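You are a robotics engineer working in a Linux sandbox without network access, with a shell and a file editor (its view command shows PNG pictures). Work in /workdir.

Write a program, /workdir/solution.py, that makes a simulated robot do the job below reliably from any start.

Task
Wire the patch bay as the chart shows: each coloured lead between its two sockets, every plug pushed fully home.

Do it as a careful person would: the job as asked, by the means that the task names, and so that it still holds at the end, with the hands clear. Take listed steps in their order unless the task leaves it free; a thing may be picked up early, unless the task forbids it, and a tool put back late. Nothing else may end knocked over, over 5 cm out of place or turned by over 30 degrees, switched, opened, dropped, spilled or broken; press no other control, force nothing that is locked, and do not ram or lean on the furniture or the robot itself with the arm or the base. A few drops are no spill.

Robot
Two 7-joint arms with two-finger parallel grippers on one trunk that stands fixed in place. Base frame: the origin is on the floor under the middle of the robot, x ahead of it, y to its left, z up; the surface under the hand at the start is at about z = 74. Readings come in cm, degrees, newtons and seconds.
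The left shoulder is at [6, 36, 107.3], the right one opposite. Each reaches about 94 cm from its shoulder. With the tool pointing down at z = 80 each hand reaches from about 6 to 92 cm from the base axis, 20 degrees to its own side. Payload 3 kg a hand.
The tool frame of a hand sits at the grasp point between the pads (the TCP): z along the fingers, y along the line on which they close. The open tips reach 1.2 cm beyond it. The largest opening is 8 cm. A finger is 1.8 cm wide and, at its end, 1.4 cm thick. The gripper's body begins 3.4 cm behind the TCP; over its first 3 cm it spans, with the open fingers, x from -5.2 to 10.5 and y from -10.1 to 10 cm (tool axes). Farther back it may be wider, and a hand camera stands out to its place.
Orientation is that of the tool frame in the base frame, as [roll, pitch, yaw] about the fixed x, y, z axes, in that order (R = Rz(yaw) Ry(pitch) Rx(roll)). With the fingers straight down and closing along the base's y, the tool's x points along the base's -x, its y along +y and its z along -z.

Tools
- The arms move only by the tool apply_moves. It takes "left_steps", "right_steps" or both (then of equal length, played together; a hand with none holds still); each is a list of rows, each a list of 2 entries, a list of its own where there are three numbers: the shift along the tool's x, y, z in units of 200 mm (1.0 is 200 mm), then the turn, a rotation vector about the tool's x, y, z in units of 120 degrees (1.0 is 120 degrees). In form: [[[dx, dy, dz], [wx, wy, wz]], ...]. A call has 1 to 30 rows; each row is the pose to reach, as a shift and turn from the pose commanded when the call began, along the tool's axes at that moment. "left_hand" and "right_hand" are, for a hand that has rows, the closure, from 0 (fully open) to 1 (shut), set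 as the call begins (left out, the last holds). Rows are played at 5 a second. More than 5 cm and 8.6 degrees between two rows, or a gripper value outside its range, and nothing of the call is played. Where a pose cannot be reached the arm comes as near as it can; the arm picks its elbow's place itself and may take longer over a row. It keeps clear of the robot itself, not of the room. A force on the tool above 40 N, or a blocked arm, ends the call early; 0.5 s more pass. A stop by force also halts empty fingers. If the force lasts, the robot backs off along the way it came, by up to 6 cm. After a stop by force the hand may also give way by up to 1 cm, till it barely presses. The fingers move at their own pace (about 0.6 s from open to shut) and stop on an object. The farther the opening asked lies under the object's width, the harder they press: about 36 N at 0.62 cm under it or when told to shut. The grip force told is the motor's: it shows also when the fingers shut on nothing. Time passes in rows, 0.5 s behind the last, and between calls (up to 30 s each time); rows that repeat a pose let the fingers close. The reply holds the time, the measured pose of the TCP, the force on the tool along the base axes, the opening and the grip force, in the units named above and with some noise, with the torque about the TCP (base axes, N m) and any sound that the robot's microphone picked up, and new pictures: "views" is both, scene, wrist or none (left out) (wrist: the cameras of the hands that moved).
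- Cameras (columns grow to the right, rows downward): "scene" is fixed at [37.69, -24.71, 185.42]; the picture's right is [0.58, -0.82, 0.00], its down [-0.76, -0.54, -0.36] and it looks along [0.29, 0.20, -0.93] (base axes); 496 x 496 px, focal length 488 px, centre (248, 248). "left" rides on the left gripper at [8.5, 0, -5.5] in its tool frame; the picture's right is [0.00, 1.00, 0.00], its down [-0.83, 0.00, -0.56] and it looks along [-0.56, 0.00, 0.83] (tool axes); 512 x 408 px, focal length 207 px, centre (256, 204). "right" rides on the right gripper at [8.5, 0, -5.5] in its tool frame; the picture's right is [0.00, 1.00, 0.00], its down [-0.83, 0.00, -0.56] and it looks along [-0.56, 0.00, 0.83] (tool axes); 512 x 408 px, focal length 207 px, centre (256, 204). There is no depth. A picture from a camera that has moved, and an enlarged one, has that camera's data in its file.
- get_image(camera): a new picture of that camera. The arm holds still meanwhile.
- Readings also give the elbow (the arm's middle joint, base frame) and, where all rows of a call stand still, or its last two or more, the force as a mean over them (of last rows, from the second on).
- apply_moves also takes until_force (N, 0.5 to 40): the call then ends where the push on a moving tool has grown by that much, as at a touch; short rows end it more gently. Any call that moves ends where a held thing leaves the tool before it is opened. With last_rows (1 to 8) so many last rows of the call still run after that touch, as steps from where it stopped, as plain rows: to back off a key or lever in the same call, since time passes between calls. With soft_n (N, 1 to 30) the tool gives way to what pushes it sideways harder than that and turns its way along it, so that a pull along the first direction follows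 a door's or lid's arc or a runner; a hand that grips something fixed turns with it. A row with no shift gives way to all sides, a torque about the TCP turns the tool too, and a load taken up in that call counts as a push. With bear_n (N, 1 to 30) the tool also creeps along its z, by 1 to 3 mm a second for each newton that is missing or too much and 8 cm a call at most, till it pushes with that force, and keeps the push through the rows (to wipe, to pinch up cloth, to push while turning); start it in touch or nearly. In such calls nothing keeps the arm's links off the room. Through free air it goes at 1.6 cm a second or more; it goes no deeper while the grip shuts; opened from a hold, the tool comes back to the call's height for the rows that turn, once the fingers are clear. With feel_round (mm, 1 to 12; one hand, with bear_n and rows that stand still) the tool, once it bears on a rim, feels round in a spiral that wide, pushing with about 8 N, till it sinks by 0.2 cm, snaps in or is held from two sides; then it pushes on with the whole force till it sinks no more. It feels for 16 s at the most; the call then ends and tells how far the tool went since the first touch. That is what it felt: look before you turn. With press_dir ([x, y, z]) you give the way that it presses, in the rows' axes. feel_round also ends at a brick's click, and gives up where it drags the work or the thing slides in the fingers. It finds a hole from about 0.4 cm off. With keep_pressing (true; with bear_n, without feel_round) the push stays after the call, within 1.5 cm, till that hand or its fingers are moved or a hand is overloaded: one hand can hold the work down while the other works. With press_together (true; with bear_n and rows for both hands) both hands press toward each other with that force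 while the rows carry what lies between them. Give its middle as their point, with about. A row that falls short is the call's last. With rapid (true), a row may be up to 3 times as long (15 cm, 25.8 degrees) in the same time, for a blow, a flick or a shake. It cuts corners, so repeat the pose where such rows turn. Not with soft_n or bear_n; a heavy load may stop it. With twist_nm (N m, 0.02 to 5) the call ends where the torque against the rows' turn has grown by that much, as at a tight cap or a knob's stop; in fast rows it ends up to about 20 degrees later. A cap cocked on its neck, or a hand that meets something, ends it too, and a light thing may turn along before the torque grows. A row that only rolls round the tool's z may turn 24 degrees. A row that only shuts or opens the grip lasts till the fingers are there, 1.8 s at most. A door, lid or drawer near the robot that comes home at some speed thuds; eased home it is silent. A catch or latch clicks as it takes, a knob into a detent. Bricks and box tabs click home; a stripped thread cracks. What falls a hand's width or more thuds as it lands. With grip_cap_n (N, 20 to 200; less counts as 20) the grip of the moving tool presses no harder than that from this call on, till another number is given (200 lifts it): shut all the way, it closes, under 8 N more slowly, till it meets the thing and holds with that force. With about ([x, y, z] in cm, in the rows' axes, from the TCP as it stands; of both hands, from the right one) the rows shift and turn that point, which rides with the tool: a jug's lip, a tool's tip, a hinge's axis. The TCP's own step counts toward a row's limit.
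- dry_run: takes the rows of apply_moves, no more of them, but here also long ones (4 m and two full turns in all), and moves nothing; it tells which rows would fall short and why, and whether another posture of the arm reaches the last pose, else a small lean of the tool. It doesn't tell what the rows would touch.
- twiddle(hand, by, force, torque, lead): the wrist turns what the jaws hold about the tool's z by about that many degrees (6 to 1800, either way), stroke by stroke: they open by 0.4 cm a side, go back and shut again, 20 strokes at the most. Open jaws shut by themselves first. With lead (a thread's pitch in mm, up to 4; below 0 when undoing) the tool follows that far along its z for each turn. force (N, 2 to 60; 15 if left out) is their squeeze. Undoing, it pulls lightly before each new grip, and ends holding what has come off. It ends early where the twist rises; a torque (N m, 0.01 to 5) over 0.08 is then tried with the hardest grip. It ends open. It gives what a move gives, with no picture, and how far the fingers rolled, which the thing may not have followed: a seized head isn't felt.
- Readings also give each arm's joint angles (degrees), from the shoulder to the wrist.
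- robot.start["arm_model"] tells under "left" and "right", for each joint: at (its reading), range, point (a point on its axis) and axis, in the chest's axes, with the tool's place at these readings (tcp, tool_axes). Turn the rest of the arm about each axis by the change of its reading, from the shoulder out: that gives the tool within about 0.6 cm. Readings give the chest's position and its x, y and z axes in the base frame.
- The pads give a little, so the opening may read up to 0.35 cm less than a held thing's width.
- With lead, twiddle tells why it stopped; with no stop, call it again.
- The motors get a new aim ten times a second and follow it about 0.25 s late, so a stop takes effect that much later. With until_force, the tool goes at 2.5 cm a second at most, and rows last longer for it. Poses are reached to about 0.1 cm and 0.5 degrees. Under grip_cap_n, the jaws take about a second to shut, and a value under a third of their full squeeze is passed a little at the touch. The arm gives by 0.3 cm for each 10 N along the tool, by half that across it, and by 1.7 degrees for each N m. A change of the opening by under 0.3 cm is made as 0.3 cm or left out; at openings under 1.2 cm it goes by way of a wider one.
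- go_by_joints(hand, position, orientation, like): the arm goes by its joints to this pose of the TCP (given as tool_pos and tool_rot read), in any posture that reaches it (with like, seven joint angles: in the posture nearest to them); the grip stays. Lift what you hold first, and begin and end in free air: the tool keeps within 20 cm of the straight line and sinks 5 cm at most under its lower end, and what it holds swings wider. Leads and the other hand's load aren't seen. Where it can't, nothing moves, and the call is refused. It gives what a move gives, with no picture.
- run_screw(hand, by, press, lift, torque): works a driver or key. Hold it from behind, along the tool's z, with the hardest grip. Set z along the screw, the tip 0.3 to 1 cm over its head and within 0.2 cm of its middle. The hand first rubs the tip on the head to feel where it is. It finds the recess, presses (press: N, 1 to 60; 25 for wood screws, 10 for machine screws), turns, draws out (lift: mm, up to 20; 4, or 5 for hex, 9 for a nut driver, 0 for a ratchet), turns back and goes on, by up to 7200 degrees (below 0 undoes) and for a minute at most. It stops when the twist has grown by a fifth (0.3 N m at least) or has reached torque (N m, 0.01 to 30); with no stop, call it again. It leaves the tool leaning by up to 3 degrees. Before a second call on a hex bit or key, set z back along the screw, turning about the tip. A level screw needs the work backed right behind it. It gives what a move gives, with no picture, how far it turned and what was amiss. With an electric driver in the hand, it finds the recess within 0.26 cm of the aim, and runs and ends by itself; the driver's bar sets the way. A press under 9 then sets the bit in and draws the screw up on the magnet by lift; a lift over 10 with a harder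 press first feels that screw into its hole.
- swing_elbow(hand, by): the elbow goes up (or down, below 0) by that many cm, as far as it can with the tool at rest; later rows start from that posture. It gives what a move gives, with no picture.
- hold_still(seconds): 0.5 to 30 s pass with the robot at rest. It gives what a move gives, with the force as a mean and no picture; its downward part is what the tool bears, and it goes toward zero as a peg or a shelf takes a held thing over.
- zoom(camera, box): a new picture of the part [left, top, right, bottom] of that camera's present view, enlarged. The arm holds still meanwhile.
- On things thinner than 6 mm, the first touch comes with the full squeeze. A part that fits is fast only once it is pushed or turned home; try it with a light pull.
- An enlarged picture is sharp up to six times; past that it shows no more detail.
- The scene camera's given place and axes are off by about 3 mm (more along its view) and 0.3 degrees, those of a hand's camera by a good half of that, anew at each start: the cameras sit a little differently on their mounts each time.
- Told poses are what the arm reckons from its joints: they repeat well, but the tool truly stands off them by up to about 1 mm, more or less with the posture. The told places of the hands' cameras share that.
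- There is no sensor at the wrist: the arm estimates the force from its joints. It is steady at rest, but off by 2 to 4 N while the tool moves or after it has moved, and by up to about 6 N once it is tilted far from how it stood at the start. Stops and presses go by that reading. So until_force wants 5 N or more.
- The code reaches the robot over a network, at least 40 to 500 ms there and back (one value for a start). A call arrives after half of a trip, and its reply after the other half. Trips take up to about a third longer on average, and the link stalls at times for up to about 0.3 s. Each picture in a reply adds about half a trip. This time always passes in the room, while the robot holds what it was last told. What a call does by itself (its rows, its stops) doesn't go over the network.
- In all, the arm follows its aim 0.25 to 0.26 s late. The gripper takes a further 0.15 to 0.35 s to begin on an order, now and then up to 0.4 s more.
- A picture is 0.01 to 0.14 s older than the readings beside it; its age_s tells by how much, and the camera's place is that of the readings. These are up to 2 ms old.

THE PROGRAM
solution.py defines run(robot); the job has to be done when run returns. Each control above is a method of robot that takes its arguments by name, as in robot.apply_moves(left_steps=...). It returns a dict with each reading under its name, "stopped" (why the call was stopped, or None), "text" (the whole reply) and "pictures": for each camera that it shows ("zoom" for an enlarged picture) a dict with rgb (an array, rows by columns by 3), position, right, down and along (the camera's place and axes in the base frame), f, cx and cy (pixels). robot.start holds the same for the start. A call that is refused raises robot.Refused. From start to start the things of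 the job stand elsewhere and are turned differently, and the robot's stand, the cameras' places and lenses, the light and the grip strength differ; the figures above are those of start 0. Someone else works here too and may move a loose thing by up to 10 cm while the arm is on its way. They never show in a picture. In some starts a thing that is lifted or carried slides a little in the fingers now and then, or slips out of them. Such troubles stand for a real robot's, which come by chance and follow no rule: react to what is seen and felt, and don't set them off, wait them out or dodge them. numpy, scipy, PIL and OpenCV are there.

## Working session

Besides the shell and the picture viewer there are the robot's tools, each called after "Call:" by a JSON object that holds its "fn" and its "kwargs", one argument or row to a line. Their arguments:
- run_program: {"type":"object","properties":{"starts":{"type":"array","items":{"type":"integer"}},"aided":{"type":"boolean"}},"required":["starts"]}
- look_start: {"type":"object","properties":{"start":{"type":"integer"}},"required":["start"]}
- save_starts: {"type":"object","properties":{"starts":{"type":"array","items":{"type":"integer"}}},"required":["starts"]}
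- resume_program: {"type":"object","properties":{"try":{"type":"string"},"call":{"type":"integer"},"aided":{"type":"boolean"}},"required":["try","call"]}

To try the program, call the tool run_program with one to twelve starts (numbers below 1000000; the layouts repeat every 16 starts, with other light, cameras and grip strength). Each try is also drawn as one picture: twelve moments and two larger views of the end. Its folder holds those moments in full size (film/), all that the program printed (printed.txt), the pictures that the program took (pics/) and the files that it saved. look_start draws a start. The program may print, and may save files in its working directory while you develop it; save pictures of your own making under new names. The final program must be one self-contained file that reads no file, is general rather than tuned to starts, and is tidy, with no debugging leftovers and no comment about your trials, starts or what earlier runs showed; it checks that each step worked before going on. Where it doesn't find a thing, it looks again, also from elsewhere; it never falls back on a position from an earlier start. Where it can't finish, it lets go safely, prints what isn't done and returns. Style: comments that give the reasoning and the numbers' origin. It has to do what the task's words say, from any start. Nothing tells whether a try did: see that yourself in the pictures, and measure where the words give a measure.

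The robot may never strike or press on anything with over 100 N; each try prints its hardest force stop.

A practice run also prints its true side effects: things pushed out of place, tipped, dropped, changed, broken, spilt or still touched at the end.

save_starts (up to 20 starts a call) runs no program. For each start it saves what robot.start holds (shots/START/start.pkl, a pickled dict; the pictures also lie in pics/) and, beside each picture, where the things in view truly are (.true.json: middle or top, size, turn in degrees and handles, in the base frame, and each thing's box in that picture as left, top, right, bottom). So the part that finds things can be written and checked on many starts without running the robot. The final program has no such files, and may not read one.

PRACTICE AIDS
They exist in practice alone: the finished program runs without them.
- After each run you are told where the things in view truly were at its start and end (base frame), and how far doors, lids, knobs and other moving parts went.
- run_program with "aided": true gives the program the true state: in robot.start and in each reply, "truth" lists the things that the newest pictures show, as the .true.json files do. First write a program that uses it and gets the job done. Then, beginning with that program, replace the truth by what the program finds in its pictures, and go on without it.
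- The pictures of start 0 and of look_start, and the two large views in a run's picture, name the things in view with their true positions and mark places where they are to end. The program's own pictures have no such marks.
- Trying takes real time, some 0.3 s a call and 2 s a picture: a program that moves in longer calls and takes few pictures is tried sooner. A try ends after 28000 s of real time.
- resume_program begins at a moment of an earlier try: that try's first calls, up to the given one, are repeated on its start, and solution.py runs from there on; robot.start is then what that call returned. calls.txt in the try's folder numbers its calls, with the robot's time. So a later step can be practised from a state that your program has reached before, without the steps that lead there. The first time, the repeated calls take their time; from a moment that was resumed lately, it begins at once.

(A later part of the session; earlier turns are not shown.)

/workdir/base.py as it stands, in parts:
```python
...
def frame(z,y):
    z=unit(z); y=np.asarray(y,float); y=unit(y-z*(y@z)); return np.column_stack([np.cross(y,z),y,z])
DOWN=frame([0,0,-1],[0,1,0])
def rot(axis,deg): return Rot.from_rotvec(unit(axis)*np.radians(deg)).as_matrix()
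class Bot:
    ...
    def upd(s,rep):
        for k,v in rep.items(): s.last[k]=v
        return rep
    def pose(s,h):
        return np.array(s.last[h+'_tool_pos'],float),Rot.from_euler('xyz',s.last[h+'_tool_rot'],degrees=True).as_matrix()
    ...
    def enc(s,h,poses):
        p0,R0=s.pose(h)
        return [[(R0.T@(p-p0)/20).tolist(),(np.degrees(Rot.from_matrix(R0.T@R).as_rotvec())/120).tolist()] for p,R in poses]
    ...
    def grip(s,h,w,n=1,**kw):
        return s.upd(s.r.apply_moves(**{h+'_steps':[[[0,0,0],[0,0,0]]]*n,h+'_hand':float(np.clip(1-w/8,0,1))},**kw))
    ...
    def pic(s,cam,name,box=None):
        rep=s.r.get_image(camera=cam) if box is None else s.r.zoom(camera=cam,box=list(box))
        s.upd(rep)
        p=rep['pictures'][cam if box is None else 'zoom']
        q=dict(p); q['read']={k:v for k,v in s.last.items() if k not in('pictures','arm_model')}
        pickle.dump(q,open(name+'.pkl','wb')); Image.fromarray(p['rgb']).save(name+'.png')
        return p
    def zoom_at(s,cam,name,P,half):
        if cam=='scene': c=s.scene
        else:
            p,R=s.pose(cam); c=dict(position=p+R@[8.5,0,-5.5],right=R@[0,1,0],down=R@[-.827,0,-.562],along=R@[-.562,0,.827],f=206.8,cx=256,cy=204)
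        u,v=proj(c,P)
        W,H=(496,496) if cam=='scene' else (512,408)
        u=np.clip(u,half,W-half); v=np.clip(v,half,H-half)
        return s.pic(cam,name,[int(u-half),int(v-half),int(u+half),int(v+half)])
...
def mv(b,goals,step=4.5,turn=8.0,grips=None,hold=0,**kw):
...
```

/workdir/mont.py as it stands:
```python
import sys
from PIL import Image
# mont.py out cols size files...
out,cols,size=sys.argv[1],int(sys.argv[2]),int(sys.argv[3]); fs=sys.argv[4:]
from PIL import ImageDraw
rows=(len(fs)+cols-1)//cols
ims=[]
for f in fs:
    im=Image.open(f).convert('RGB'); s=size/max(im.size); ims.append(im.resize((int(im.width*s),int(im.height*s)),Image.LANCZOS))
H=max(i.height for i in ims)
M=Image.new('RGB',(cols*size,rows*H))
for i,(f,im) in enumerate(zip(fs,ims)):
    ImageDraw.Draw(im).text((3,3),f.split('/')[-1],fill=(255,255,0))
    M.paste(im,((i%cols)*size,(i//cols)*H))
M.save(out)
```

View /workdir/v/a.png

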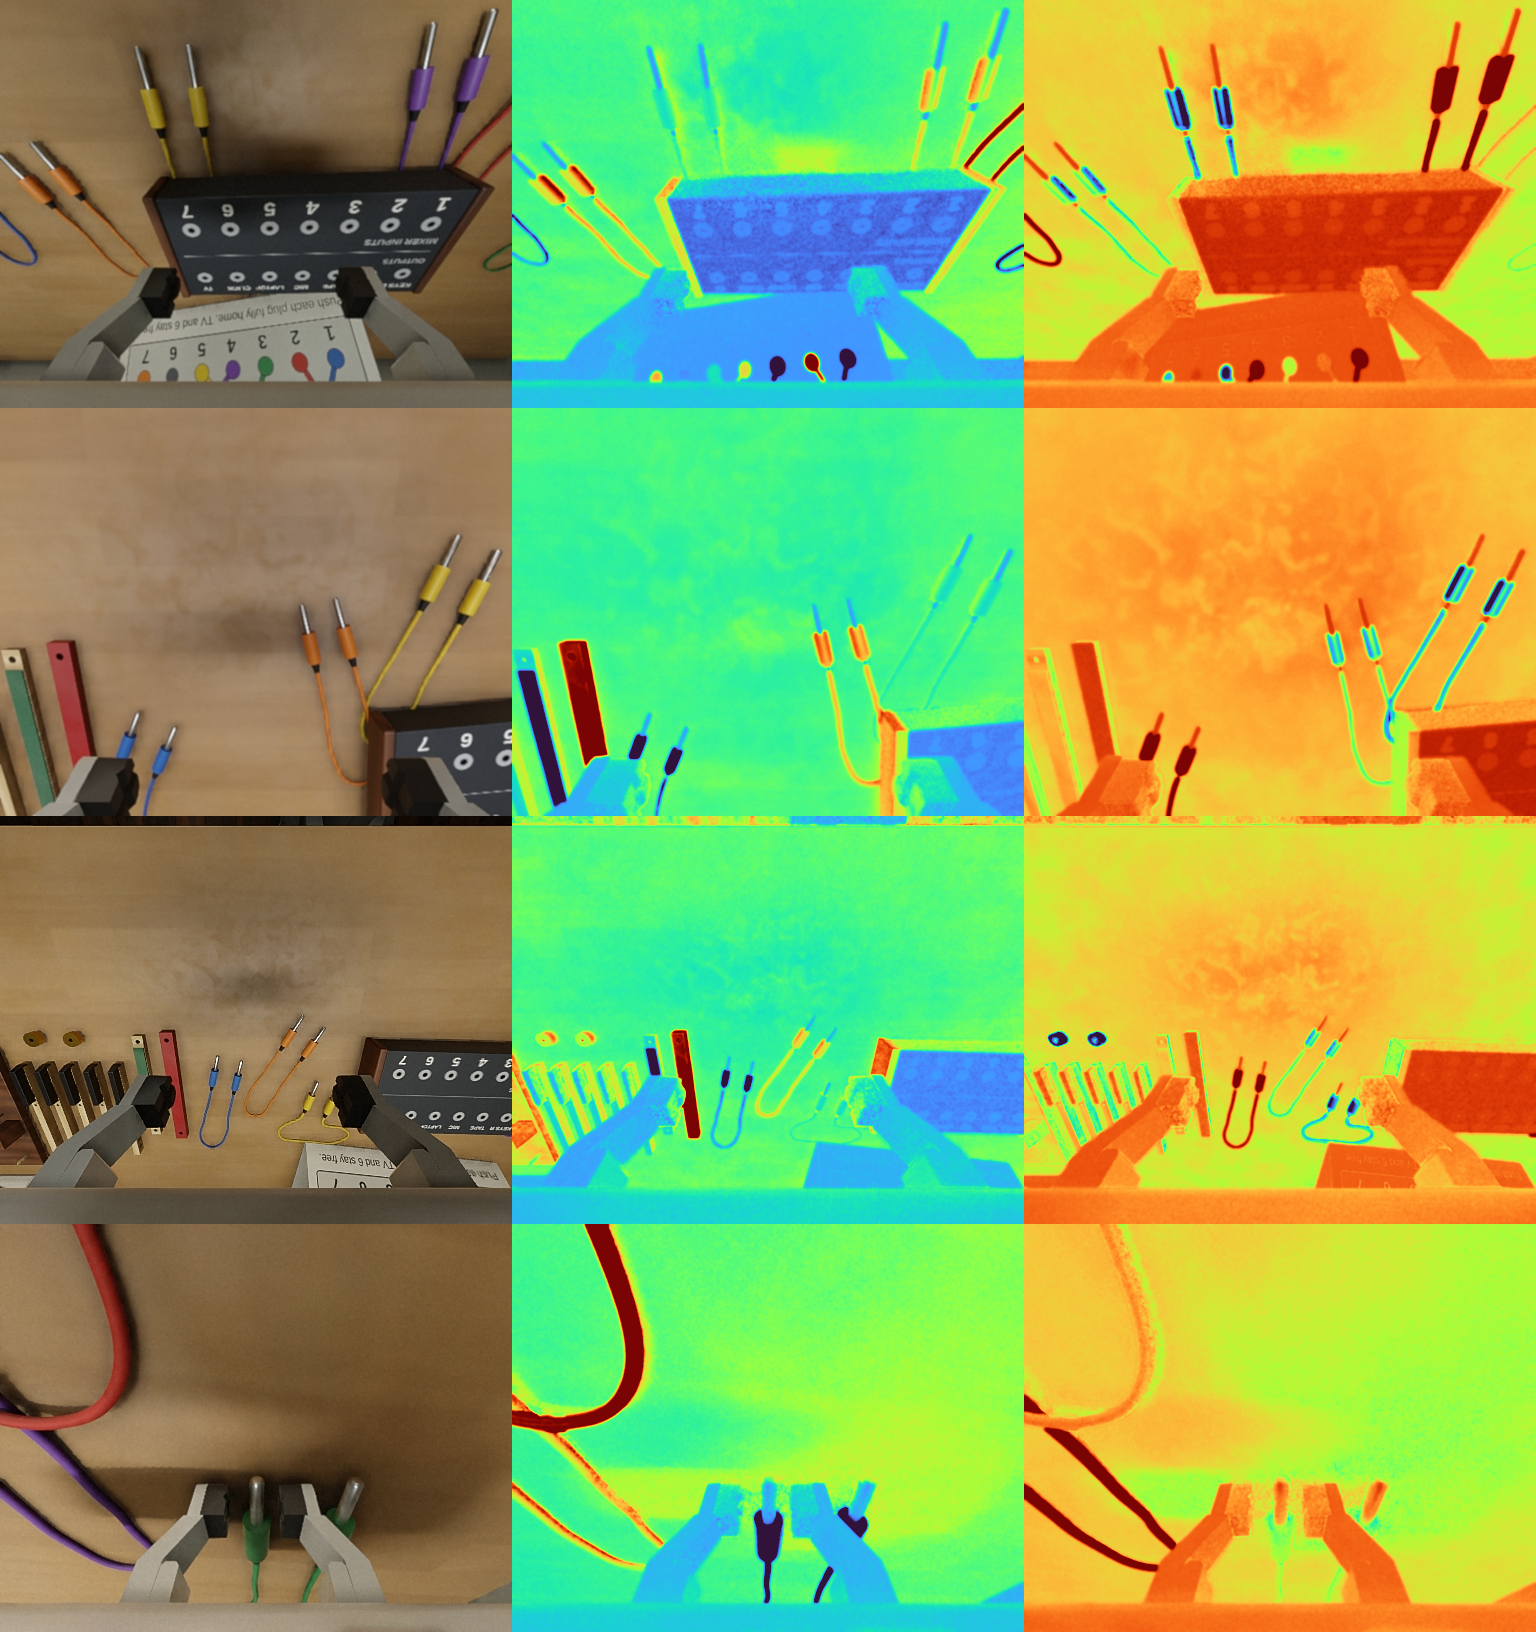

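```bash
cd /workdir; cat runs/005_start4/calls.txt | cut -c1-150; cat runs/006_start4/printed.txt | cut -c1-200 | head -50
cat > e8.py <<'E'
def run(robot):
    b=Bot(robot)
    S=np.array([63.23,0.5,79.02])
    zt=S[2]+5.42
    for off in [(0,0),(.12,0),(-.12,0),(0,.12),(0,-.12),(.22,0),(-.22,0),(0,.22),(0,-.22),(.32,0),(-.32,0),(0,.32),(0,-.32),(0,0)]:
        P=np.r_[S[:2]+off,zt+.4]
        mv(b,{'right':[(P,DOWN)]},step=1.5,hold=1)
        mv(b,{'right':[(P,DOWN)]},step=1.5,hold=1)
        f0=np.array(b.last['right_force']); p0=b.pose('right')[0]
        r=mv(b,{'right':[(P-[0,0,1.6],DOWN)]},step=.2,hold=1,until_force=12)
        p=b.pose('right')[0]
        print(off,'start',p0[:2]-S[:2],'end',p[:2]-S[:2],'depth %.2f'%(zt-p[2]),'dF',np.array(b.last['right_force'])-f0,'w',b.last['right_gripper_width'],b.last['time'])
        mv(b,{'right':[(np.r_[p[:2],zt+.4],DOWN)]},step=.5)
    b.pic('right','r1',[176,170,336,330])
E
cat base.py e8.py > solution.py
```

```text
1 3.0 s apply_moves
2 4.5 s apply_moves
3 4.6 s get_image
4 6.1 s apply_moves
5 10.7 s apply_moves
6 13.0 s apply_moves
7 13.1 s get_image
8 15.2 s apply_moves
9 15.3 s get_image
10 16.8 s apply_moves
11 17.0 s get_image
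12 18.6 s apply_moves
13 18.8 s get_image
14 19.1 s get_image
15 20.9 s apply_moves
16 22.1 s apply_moves
17 23.3 s apply_moves
18 23.4 s get_image
19 23.8 s get_image
20 27.3 s apply_moves
21 30.6 s apply_moves
22 30.7 s get_image
23 31.1 s zoom
24 31.5 s zoom
 t 33.0 pos [63.3, 0.48, 85.04] rot [179.9, -0.2, -180.0] F [-0.9, 0.4, 1.0] M [0.08, -0.11, 0.15] w 1.32 g 24.4 q [58.9, 43.5, -31.0, 95.2, 28.2, 49.3, 16.0]
 t 35.0 pos [63.22, 0.55, 84.54] rot [179.9, -0.2, -180.0] F [-1.1, -0.9, 1.6] M [0.2, -0.14, 0.06] w 1.32 g 23.7 q [58.8, 43.9, -30.7, 95.2, 28.4, 48.9, 16.0]
["right joints allow a turn about the tool's z of: [110.0, -270.0]"]
 t 36.6 pos [63.18, 0.45, 84.09] rot [179.9, 0.2, -180.0] F [-1.4, -0.3, 1.9] M [0.09, -0.07, 0.07] w 1.32 g 23.5 q [58.8, 44.1, -30.6, 95.8, 28.5, 47.8, 15.9]
["right joints allow a turn about the tool's z of: [110.0, -270.0]"]
 t 38.3 pos [63.24, 0.49, 83.59] rot [180.0, 0.1, -180.0] F [-1.0, -1.5, 1.1] M [0.2, -0.07, 0.1] w 1.32 g 24.1 q [58.6, 44.8, -30.3, 95.3, 28.6, 47.8, 15.9]
["right joints allow a turn about the tool's z of: [110.0, -270.0]"]
 t 39.9 pos [63.28, 0.52, 83.23] rot [-179.8, -0.1, 180.0] F [-1.9, -2.7, 6.0] M [0.04, 0.09, 0.05] w 1.32 g 23.9 q [58.4, 45.3, -30.1, 94.9, 28.6, 47.8, 16.0]
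["right joints allow a turn about the tool's z of: [110.0, -270.0]"]
 t 41.6 pos [63.24, 0.49, 82.69] rot [-179.9, 0.2, 180.0] F [0.0, -2.8, 5.0] M [0.1, -0.08, -0.02] w 1.32 g 23.6 q [58.3, 45.7, -29.8, 95.2, 28.8, 46.9, 15.9]
["right joints allow a turn about the tool's z of: [120.0, -270.0]"]
 t 43.2 pos [63.28, 0.52, 82.54] rot [180.0, -0.1, 180.0] F [-1.9, -4.7, 10.6] M [0.06, -0.22, 0.07] w 1.32 g 24.4 q [57.9, 45.9, -29.5, 94.8, 29.0, 47.1, 15.8]
["right joints allow a turn about the tool's z of: [120.0, -270.0]"]
 t 44.8 pos [63.29, 0.52, 82.38] rot [179.9, 0.0, 180.0] F [-2.4, -5.0, 16.0] M [0.16, -0.16, 0.12] w 1.34 g 24.0 q [57.8, 46.0, -29.4, 94.9, 29.1, 46.9, 15.7]
["right joints allow a turn about the tool's z of: [120.0, -270.0]"]
 t 46.5 pos [63.25, 0.51, 81.53] rot [179.9, 0.3, -180.0] F [-0.2, -1.8, 11.2] M [0.08, -0.28, -0.03] w 1.34 g 23.9 q [57.7, 46.8, -29.0, 95.1, 29.5, 45.6, 15.5]
["right joints allow a turn about the tool's z of: [120.0, -270.0]", 'heard: snap']
 t 48.1 pos [63.24, 0.49, 81.38] rot [179.9, 0.3, 179.9] F [-2.8, -2.6, 17.0] M [-0.03, -0.15, -0.03] w 1.34 g 24.1 q [58.5, 47.4, -30.0, 94.9, 30.7, 45.9, 14.9]
["right joints allow a turn about the tool's z of: [120.0, -270.0]"]
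 t 49.7 pos [63.27, 0.51, 81.38] rot [-180.0, 0.0, 179.8] F [-5.3, -5.8, 26.1] M [-0.15, -0.12, -0.08] w 1.34 g 24.3 q [58.3, 47.5, -29.9, 94.4, 30.6, 46.4, 15.1]
["right joints allow a turn about the tool's z of: [120.0, -270.0]"]
[('green patch lead', [57.7, -6.7, 83.3], None, [[58.3, -10.8, 85.5], [63.4, 0.5, 83.0], [61.4, 0.1, 84.6], [52.5, -8.9, 75.3]]), ('green plug', [49.1, -8.7, 74.8], 82, None), ('green plug', [63.3, 0.
 t 52.3 pos [63.26, 0.51, 81.38] rot [179.9, 0.2, 179.8] F [-0.9, -2.4, 19.6] M [-0.12, -0.24, -0.05] w 1.34 g 24.2 q [58.4, 47.4, -29.9, 94.7, 30.6, 46.1, 15.0]
time: 52.3
left_tool_pos: [47.97, 28.0, 105.03]
left_tool_rot: [-180.0, 0.1, 179.9]
left_force: [0.1, 0.1, -2.1]
left_mean force: [0.13, -0.07, -2.1]
left_moment: [0.0, -0.1, 0.16]
left_gripper_width: 3.02
left_grasp_force: 0.1
left_joint angles: [-3.1, -19.9, 13.3, 142.5, 5.4, 56.9, 6.4]
left_elbow: [2.88, 33.91, 139.7]
right_tool_pos: [63.26, 0.51, 81.38]
right_tool_rot: [179.9, 0.2, 179.8]
right_force: [-0.9, -2.4, 19.6]
right_mean force: [-1.07, -2.62, 20.22]
right_moment: [-0.12, -0.24, -0.05]
right_gripper_width: 1.34
right_grasp_force: 24.2
right_joint angles: [58.4, 47.4, -29.9, 94.7, 30.6, 46.1, 15.0]
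right_elbow: [24.2, -14.21, 123.39]
right joints allow a turn about the tool's z of: [120.0, -270.0]
chest position: [-0.04, -0.02, 107.29]
chest axes: [[1.0, 0.0, 0.0004], [0.0, 1.0, 0.0001], [-0.0004, -0.0001, 1.0]]
[('green patch lead', [57.7, -6.7, 83.3], None, [[58.3, -10.8, 85.5], [63.3, 0.5, 83.0], [61.3, 0.1, 84.6], [52.5, -8.9, 75.3]]), ('green plug', [49.1, -8.7, 74.8], 82, None), ('green plug', [63.3, 0.
 t 54.8 pos [63.25, 0.49, 81.43] rot [179.9, 0.2, 179.8] F [0.1, -0.6, 2.8] M [0.11, -0.1, -0.09] w 2.44 g 0.1 q [58.4, 47.2, -29.9, 94.8, 30.4, 46.1, 15.1]
 t 56.6 pos [63.17, 0.47, 92.3] rot [-180.0, -0.5, -179.7] F [0.5, 0.1, -0.9] M [0.14, -0.1, -0.03] w 2.44 g 0.0 q [60.5, 36.7, -33.5, 94.8, 23.7, 56.1, 18.3]
[('green patch lead', [58.6, -7.5, 83.5], None, [[59.7, -12.2, 85.7], [63.2, 0.6, 83.0], [63.2, 0.6, 83.0], [52.5, -8.9, 75.3]]), ('green plug', [49.1, -8.7, 74.8], 82, None), ('green plug', [63.2, 0.
77.16684556007385
```

Call:
{"fn": "resume_program", "kwargs": {
  "try": "runs/005_start4",
  "call": 21
}}

```text
start 4: the program ran to its end; ended at 108 s after 57 calls; force stops 0; side effects: green lead b is still touched; green lead is still touched; picture: runs/010_start4/film.png
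truly, at the start (base frame, cm): red patch lead middle [54.7, 24.7, 74.5]; red plug middle [43.2, 23.1, 74.7], turned 109.0 degrees; red plug middle [44.7, 19.2, 74.7], turned -60.0 degrees; blue patch lead middle [76.1, -48.2, 74.3]; blue plug middle [66.2, -42.4, 74.7], turned 49.0 degrees; blue plug middle [64.5, -46.3, 74.7], turned 62.0 degrees; yellow patch lead middle [58.4, -16.8, 74.3]; yellow plug middle [48.2, -11.0, 74.7], turned -106.0 degrees; yellow plug middle [46.9, -15.0, 74.7], turned 69.0 degrees; green patch lead middle [77.7, 37.2, 74.3]; green plug middle [66.0, 37.8, 74.7], turned 75.0 degrees; green plug middle [66.6, 33.7, 74.7], turned -71.0 degrees; orange patch lead middle [63.8, -21.8, 74.4]; orange plug middle [52.5, -23.4, 74.7], turned -155.0 degrees; orange plug middle [53.1, -26.8, 74.7], turned -73.0 degrees; purple patch lead middle [66.8, 23.9, 74.3]
truly, at the end (base frame, cm): red patch lead middle [54.7, 24.7, 74.5]; red plug middle [43.2, 23.1, 74.7], turned 109.0 degrees; red plug middle [44.7, 19.2, 74.7], turned -60.0 degrees; blue patch lead middle [76.1, -48.2, 74.3]; blue plug middle [66.2, -42.4, 74.7], turned 49.0 degrees; blue plug middle [64.5, -46.3, 74.7], turned 62.0 degrees; yellow patch lead middle [58.4, -16.8, 74.3]; yellow plug middle [48.2, -11.1, 74.7], turned -105.0 degrees; yellow plug middle [46.9, -15.0, 74.7], turned 69.0 degrees; green patch lead middle [57.2, -6.7, 84.6]; green plug middle [49.0, -8.5, 74.8], turned 76.0 degrees; green plug middle [63.4, 0.5, 83.0], turned 6.0 degrees; orange patch lead middle [63.8, -21.8, 74.4]; orange plug middle [52.5, -23.4, 74.7], turned -155.0 degrees; orange plug middle [53.1, -26.8, 74.7], turned -73.0 degrees; purple patch lead middle [66.8, 23.9,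 74.3]
(0.12, 0) start [ 0.09 -0.05] end [ 0.03 -0.01] depth 1.13 dF [-2.1 -1.3  6.6] w 1.34 40.7
(-0.12, 0) start [-0.09 -0.04] end [-0.08 -0.02] depth 1.06 dF [-0.6 -0.7  4.9] w 1.34 46.6
STOP stopped in row 8 (right hand): the force on the tool changed by as much as was asked; the commanded pose now lies on the row's line, as far along as the tool got
(0, 0.12) start [-0.02  0.17] end [-0.06  0.18] depth 0.21 dF [ 1.1 -0.1  1.4] w 1.34 52.2
(0, -0.12) start [ 0.01 -0.16] end [-0.02 -0.08] depth 1.09 dF [-2.6  1.3  3.7] w 1.34 57.7
STOP stopped in row 8 (right hand): the force on the tool changed by as much as was asked; the commanded pose now lies on the row's line, as far along as the tool got
(0.22, 0) start [0.24 0.01] end [0.33 0.03] depth 0.07 dF [ 0.8 -0.5  1.4] w 1.34 63.2
(-0.22, 0) start [-0.15 -0.02] end [-0.15 -0.04] depth 1.07 dF [ 1.2 -2.   4.2] w 1.34 68.8
STOP stopped in row 7 (right hand): the force on the tool changed by as much as was asked; the commanded pose now lies on the row's line, as far along as the tool got
(0, 0.22) start [0.01 0.18] end [0.11 0.25] depth 0.04 dF [-0.4 -0.5  1.6] w 1.34 74.3
STOP stopped in row 7 (right hand): the force on the tool changed by as much as was asked; the commanded pose now lies on the row's line, as far along as the tool got
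(0, -0.22) start [-0.08 -0.19] end [-0.06 -0.13] depth 0.24 dF [-2.1  0.3  0.7] w 1.34 79.2
STOP stopped in row 8 (right hand): the force on the tool changed by as much as was asked; the commanded pose now lies on the row's line, as far along as the tool got
(0.32, 0) start [0.32 0.02] end [0.37 0.09] depth 0.03 dF [1.8 0.4 1.4] w 1.34 84.5
(-0.32, 0) start [-0.33 -0.02] end [-0.31  0.  ] depth 0.97 dF [ 1.7 -0.9  5.2] w 1.34 89.8
STOP stopped in row 8 (right hand): the force on the tool changed by as much as was asked; the commanded pose now lies on the row's line, as far along as the tool got
(0, 0.32) start [0.06 0.27] end [0.05 0.26] depth 0.07 dF [1.1 0.2 0.7] w 1.34 95.4
STOP stopped in row 7 (right hand): the force on the tool changed by as much as was asked; the commanded pose now lies on the row's line, as far along as the tool got
(0, -0.32) start [ 0.   -0.31] end [ 0.09 -0.33] depth 0.05 dF [-0.5 -2.5  0.6] w 1.34 100.3
STOP stopped in row 7 (right hand): the force on the tool changed by as much as was asked; the commanded pose now lies on the row's line, as far along as the tool got
(0, 0) start [0.01 0.02] end [ 0.03 -0.04] depth 0.06 dF [ 0.9 -0.8  1.2] w 1.34 106.8
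```

```bash
cd /workdir; cat > e9.py <<'E'
def run(robot):
    b=Bot(robot)
    S=np.array([63.23,0.5,79.02])
    zt=S[2]+5.42
    for k,(off,n) in enumerate([((.22,.1),9),((-.1,.3),9),((-.1,-.3),9),((.15,-.2),24)]):
        P=np.r_[S[:2]+off,zt+.3]
        mv(b,{'right':[(P,DOWN)]},step=1.5,hold=1)
        b.pic('right','s%d'%k)
        t=b.last['time']
        r=b.upd(robot.apply_moves(right_steps=[[[0,0,0],[0,0,0]]]*3,bear_n=n,feel_round=5))
        p=b.pose('right')[0]
        print(off,'end',p[:2]-S[:2],'depth %.2f'%(zt-p[2]),'F',b.last['right_force'],'w',b.last['right_gripper_width'],b.last['time']-t,r['stopped'])
        print([l for l in r['text'].split('\n') if not l.startswith(('left','right','chest','time'))])
        if n<20: mv(b,{'right':[(np.r_[p[:2],zt+.4],DOWN)]},step=.5)
    b.pic('right','s9')
E
cat base.py e9.py > solution.py
```

```text
(no output)
```

Call:
{"fn": "resume_program", "kwargs": {
  "try": "runs/005_start4",
  "call": 21
}}

```text
start 4: the program ran to its end; ended at 63 s after 16 calls; force stops 0; side effects: green lead b is still touched; green lead is still touched; picture: runs/011_start4/film.png
truly, at the start (base frame, cm): red patch lead middle [54.7, 24.7, 74.5]; red plug middle [43.2, 23.1, 74.7], turned 109.0 degrees; red plug middle [44.7, 19.2, 74.7], turned -60.0 degrees; blue patch lead middle [76.1, -48.2, 74.3]; blue plug middle [66.2, -42.4, 74.7], turned 49.0 degrees; blue plug middle [64.5, -46.3, 74.7], turned 62.0 degrees; yellow patch lead middle [58.4, -16.8, 74.3]; yellow plug middle [48.2, -11.0, 74.7], turned -106.0 degrees; yellow plug middle [46.9, -15.0, 74.7], turned 69.0 degrees; green patch lead middle [77.7, 37.2, 74.3]; green plug middle [66.0, 37.8, 74.7], turned 75.0 degrees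; green plug middle [66.6, 33.7, 74.7], turned -71.0 degrees; orange patch lead middle [63.8, -21.8, 74.4]; orange plug middle [52.5, -23.4, 74.7], turned -155.0 degrees; orange plug middle [53.1, -26.8, 74.7], turned -73.0 degrees; purple patch lead middle [66.8, 23.9, 74.3]
truly, at the end (base frame, cm): red patch lead middle [54.7, 24.7, 74.5]; red plug middle [43.2, 23.1, 74.7], turned 109.0 degrees; red plug middle [44.7, 19.2, 74.7], turned -60.0 degrees; blue patch lead middle [76.1, -48.2, 74.3]; blue plug middle [66.2, -42.4, 74.7], turned 49.0 degrees; blue plug middle [64.5, -46.3, 74.7], turned 62.0 degrees; yellow patch lead middle [58.4, -16.8, 74.3]; yellow plug middle [48.2, -11.1, 74.7], turned -105.0 degrees; yellow plug middle [46.9, -15.0, 74.7], turned 69.0 degrees; green patch lead middle [57.6, -6.6, 83.3]; green plug middle [49.1, -8.7, 74.8], turned 78.0 degrees; green plug middle [63.3, 0.5, 79.6], turned 6.0 degrees; orange patch lead middle [63.8, -21.8, 74.4]; orange plug middle [52.5, -23.4, 74.7], turned -150.0 degrees; orange plug middle [53.1, -26.8, 74.7], turned -72.0 degrees; purple patch lead middle [66.8, 23.9, 74.3]
(0.22, 0.1) end [ 0.02 -0.05] depth 1.87 F [-0.4, 0.2, 2.5] w 1.32 6.400000000000002 stopped in row 3 (right hand): it sank and bears again, or is held from two sides; the commanded pose is now the measured one
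['the right tool went since the first touch: [-0.31, -0.15, -1.8]', 'stopped in row 3 (right hand): it sank and bears again, or is held from two sides; the commanded pose is now the measured one']
(-0.1, 0.3) end [0.07 0.06] depth 1.86 F [0.0, -0.7, 3.2] w 1.34 6.699999999999996 stopped in row 3 (right hand): it sank and bears again, or is held from two sides; the commanded pose is now the measured one
['the right tool went since the first touch: [0.08, -0.22, -1.78]', 'stopped in row 3 (right hand): it sank and bears again, or is held from two sides; the commanded pose is now the measured one']
(-0.1, -0.3) end [-0.03 -0.05] depth 1.91 F [-0.2, 1.9, 1.1] w 1.34 4.600000000000001 stopped in row 3 (right hand): it sank and bears again, or is held from two sides; the commanded pose is now the measured one
['the right tool went since the first touch: [0.03, 0.14, -1.75]', 'stopped in row 3 (right hand): it sank and bears again, or is held from two sides; the commanded pose is now the measured one']
(0.15, -0.2) end [ 0.   -0.02] depth 3.07 F [-0.6, -0.4, 3.2] w 1.34 4.600000000000001 stopped in row 3 (right hand): it sank and bears again, or is held from two sides; the commanded pose is now the measured one
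['the right tool went since the first touch: [-0.08, 0.08, -2.76]', 'heard: snap', 'stopped in row 3 (right hand): it sank and bears again, or is held from two sides; the commanded pose is now the measured one']
```

```bash
cd /workdir; cat > e10.py <<'E'
def run(robot):
    b=Bot(robot); g,t='left','right'; H=np.array([52,2,96.]); s=1; q=.7071
    Rg=frame([0,-s*q,-q],[s,0,0]); A=Rg[:,0]; Rt=frame(A,[-s,0,0])
    G=H+Rg[:,2]*.7-A*(1.4+2.2)
    def rel(h,tag):
        p,R=b.pose(h)
        L=[x for x in b.last['truth'] if x['name']=='green patch lead'][0]
        P=min([x for x in b.last['truth'] if x['name']=='green plug'],key=lambda x:np.linalg.norm(x['centre']-p))
        print(tag,h,'centre in tool',R.T@(P['centre']-p),'tilt',P.get('tilt'),'w',b.last[h+'_gripper_width'],'F',b.last[h+'_force'])
    r=robot.dry_run(right_steps=b.enc('right',[(np.array([90,20,85.]),DOWN),(np.array([60,0,85.]),DOWN)])); print(r.keys()); print(r['text'])
    R2=Rt@rot([0,1,0],7)
    b.pic(g,'a0',[196,235,316,365]); rel(g,'giver')
    mv(b,{t:[(G+Rt[:,0]*.25,R2)]},step=1.5,hold=1)
    b.grip(t,0); b.pic(g,'a1'); rel(t,'closed'); rel(g,'closed')
    b.grip(g,3); mv(b,{g:[(H-Rg[:,2]*8,Rg)]}); b.pic(g,'a2',[196,150,316,270]); rel(t,'released')
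    mv(b,{'left':[([48,28,105],DOWN)],'right':[([55,0,95],DOWN)]}); b.pic(t,'a3',[196,210,316,350]); rel(t,'down')
    mv(b,{'left':[([52,14,100],frame([0,-.3,-1],[-1,0,0])@rot([0,0,1],180))]}); b.zoom_at('left','a4',b.pose(t)[0]-[0,0,2],50)
E
cat base.py e10.py > solution.py
```

```text
(no output)
```

Call:
{"fn": "resume_program", "kwargs": {
  "try": "runs/005_start4",
  "call": 10,
  "aided": true
}}

```text
start 4: the program ran to its end; ended at 30 s after 12 calls; force stops 0; side effects: green lead b is still touched; green lead is still touched; picture: runs/012_start4/film.png
truly, at the start (base frame, cm): red patch lead middle [54.7, 24.7, 74.5]; red plug middle [43.2, 23.1, 74.7], turned 109.0 degrees; red plug middle [44.7, 19.2, 74.7], turned -60.0 degrees; blue patch lead middle [76.1, -48.2, 74.3]; blue plug middle [66.2, -42.4, 74.7], turned 49.0 degrees; blue plug middle [64.5, -46.3, 74.7], turned 62.0 degrees; yellow patch lead middle [58.4, -16.8, 74.3]; yellow plug middle [48.2, -11.0, 74.7], turned -106.0 degrees; yellow plug middle [46.9, -15.0, 74.7], turned 69.0 degrees; green patch lead middle [77.7, 37.2, 74.3]; green plug middle [66.0, 37.8, 74.7], turned 75.0 degrees; green plug middle [66.6, 33.7, 74.7], turned -71.0 degrees; orange patch lead middle [63.8, -21.8, 74.4]; orange plug middle [52.5, -23.4, 74.7], turned -155.0 degrees; orange plug middle [53.1, -26.8, 74.7], turned -73.0 degrees; purple patch lead middle [66.8, 23.9, 74.3]
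truly, at the end (base frame, cm): red patch lead middle [54.7, 24.7, 74.5]; red plug middle [43.2, 23.1, 74.7], turned 109.0 degrees; red plug middle [44.7, 19.2, 74.7], turned -60.0 degrees; blue patch lead middle [76.1, -48.2, 74.3]; blue plug middle [66.2, -42.4, 74.7], turned 49.0 degrees; blue plug middle [64.5, -46.3, 74.7], turned 62.0 degrees; yellow patch lead middle [58.4, -16.8, 74.3]; yellow plug middle [48.2, -11.1, 74.7], turned -106.0 degrees; yellow plug middle [46.9, -15.0, 74.7], turned 69.0 degrees; green patch lead middle [47.0, 1.9, 89.2]; green plug middle [45.7, -7.0, 75.9], turned -160.0 degrees; green plug middle [55.4, 0.0, 93.4], turned 3.0 degrees; orange patch lead middle [63.8, -21.8, 74.4]; orange plug middle [52.5, -23.4, 74.7], turned -155.0 degrees; orange plug middle [53.1, -26.8, 74.7], turned -73.0 degrees; purple patch lead middle [66.8, 23.9, 74.3]
dict_keys(['stopped', 'text', 'right hand would fall short', 'truth', 'pictures'])
right hand would fall short: row 1, 2 (row 1: the arm would meet the other arm; short by 23.0 cm and 47.0 degrees; no clear posture reaches the last pose from here; it does with the tool turned by [11.0, 11.0, 0.0] degrees about the base axes)
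giver left centre in tool [-2.03 -0.02  0.74] tilt 46 w 0.53 F [-1.2, 1.9, -0.7]
closed right centre in tool [-0.45  0.06  1.63] tilt 46 w 1.32 F [-0.6, -4.4, 0.8]
closed left centre in tool [-2.09 -0.06  0.71] tilt 46 w 0.53 F [-1.9, 5.1, -1.2]
released right centre in tool [-0.52  0.12  1.63] tilt 46 w 1.32 F [-1.2, -1.5, 0.0]
down right centre in tool [-0.41  0.04  1.61] tilt 8 w 1.32 F [-1.0, -1.0, 0.4]
```

```bash
cd /workdir; python mont.py v/a.png 3 512 $(ls runs/012_start4/a*.png)
```

```text
(no output)
```

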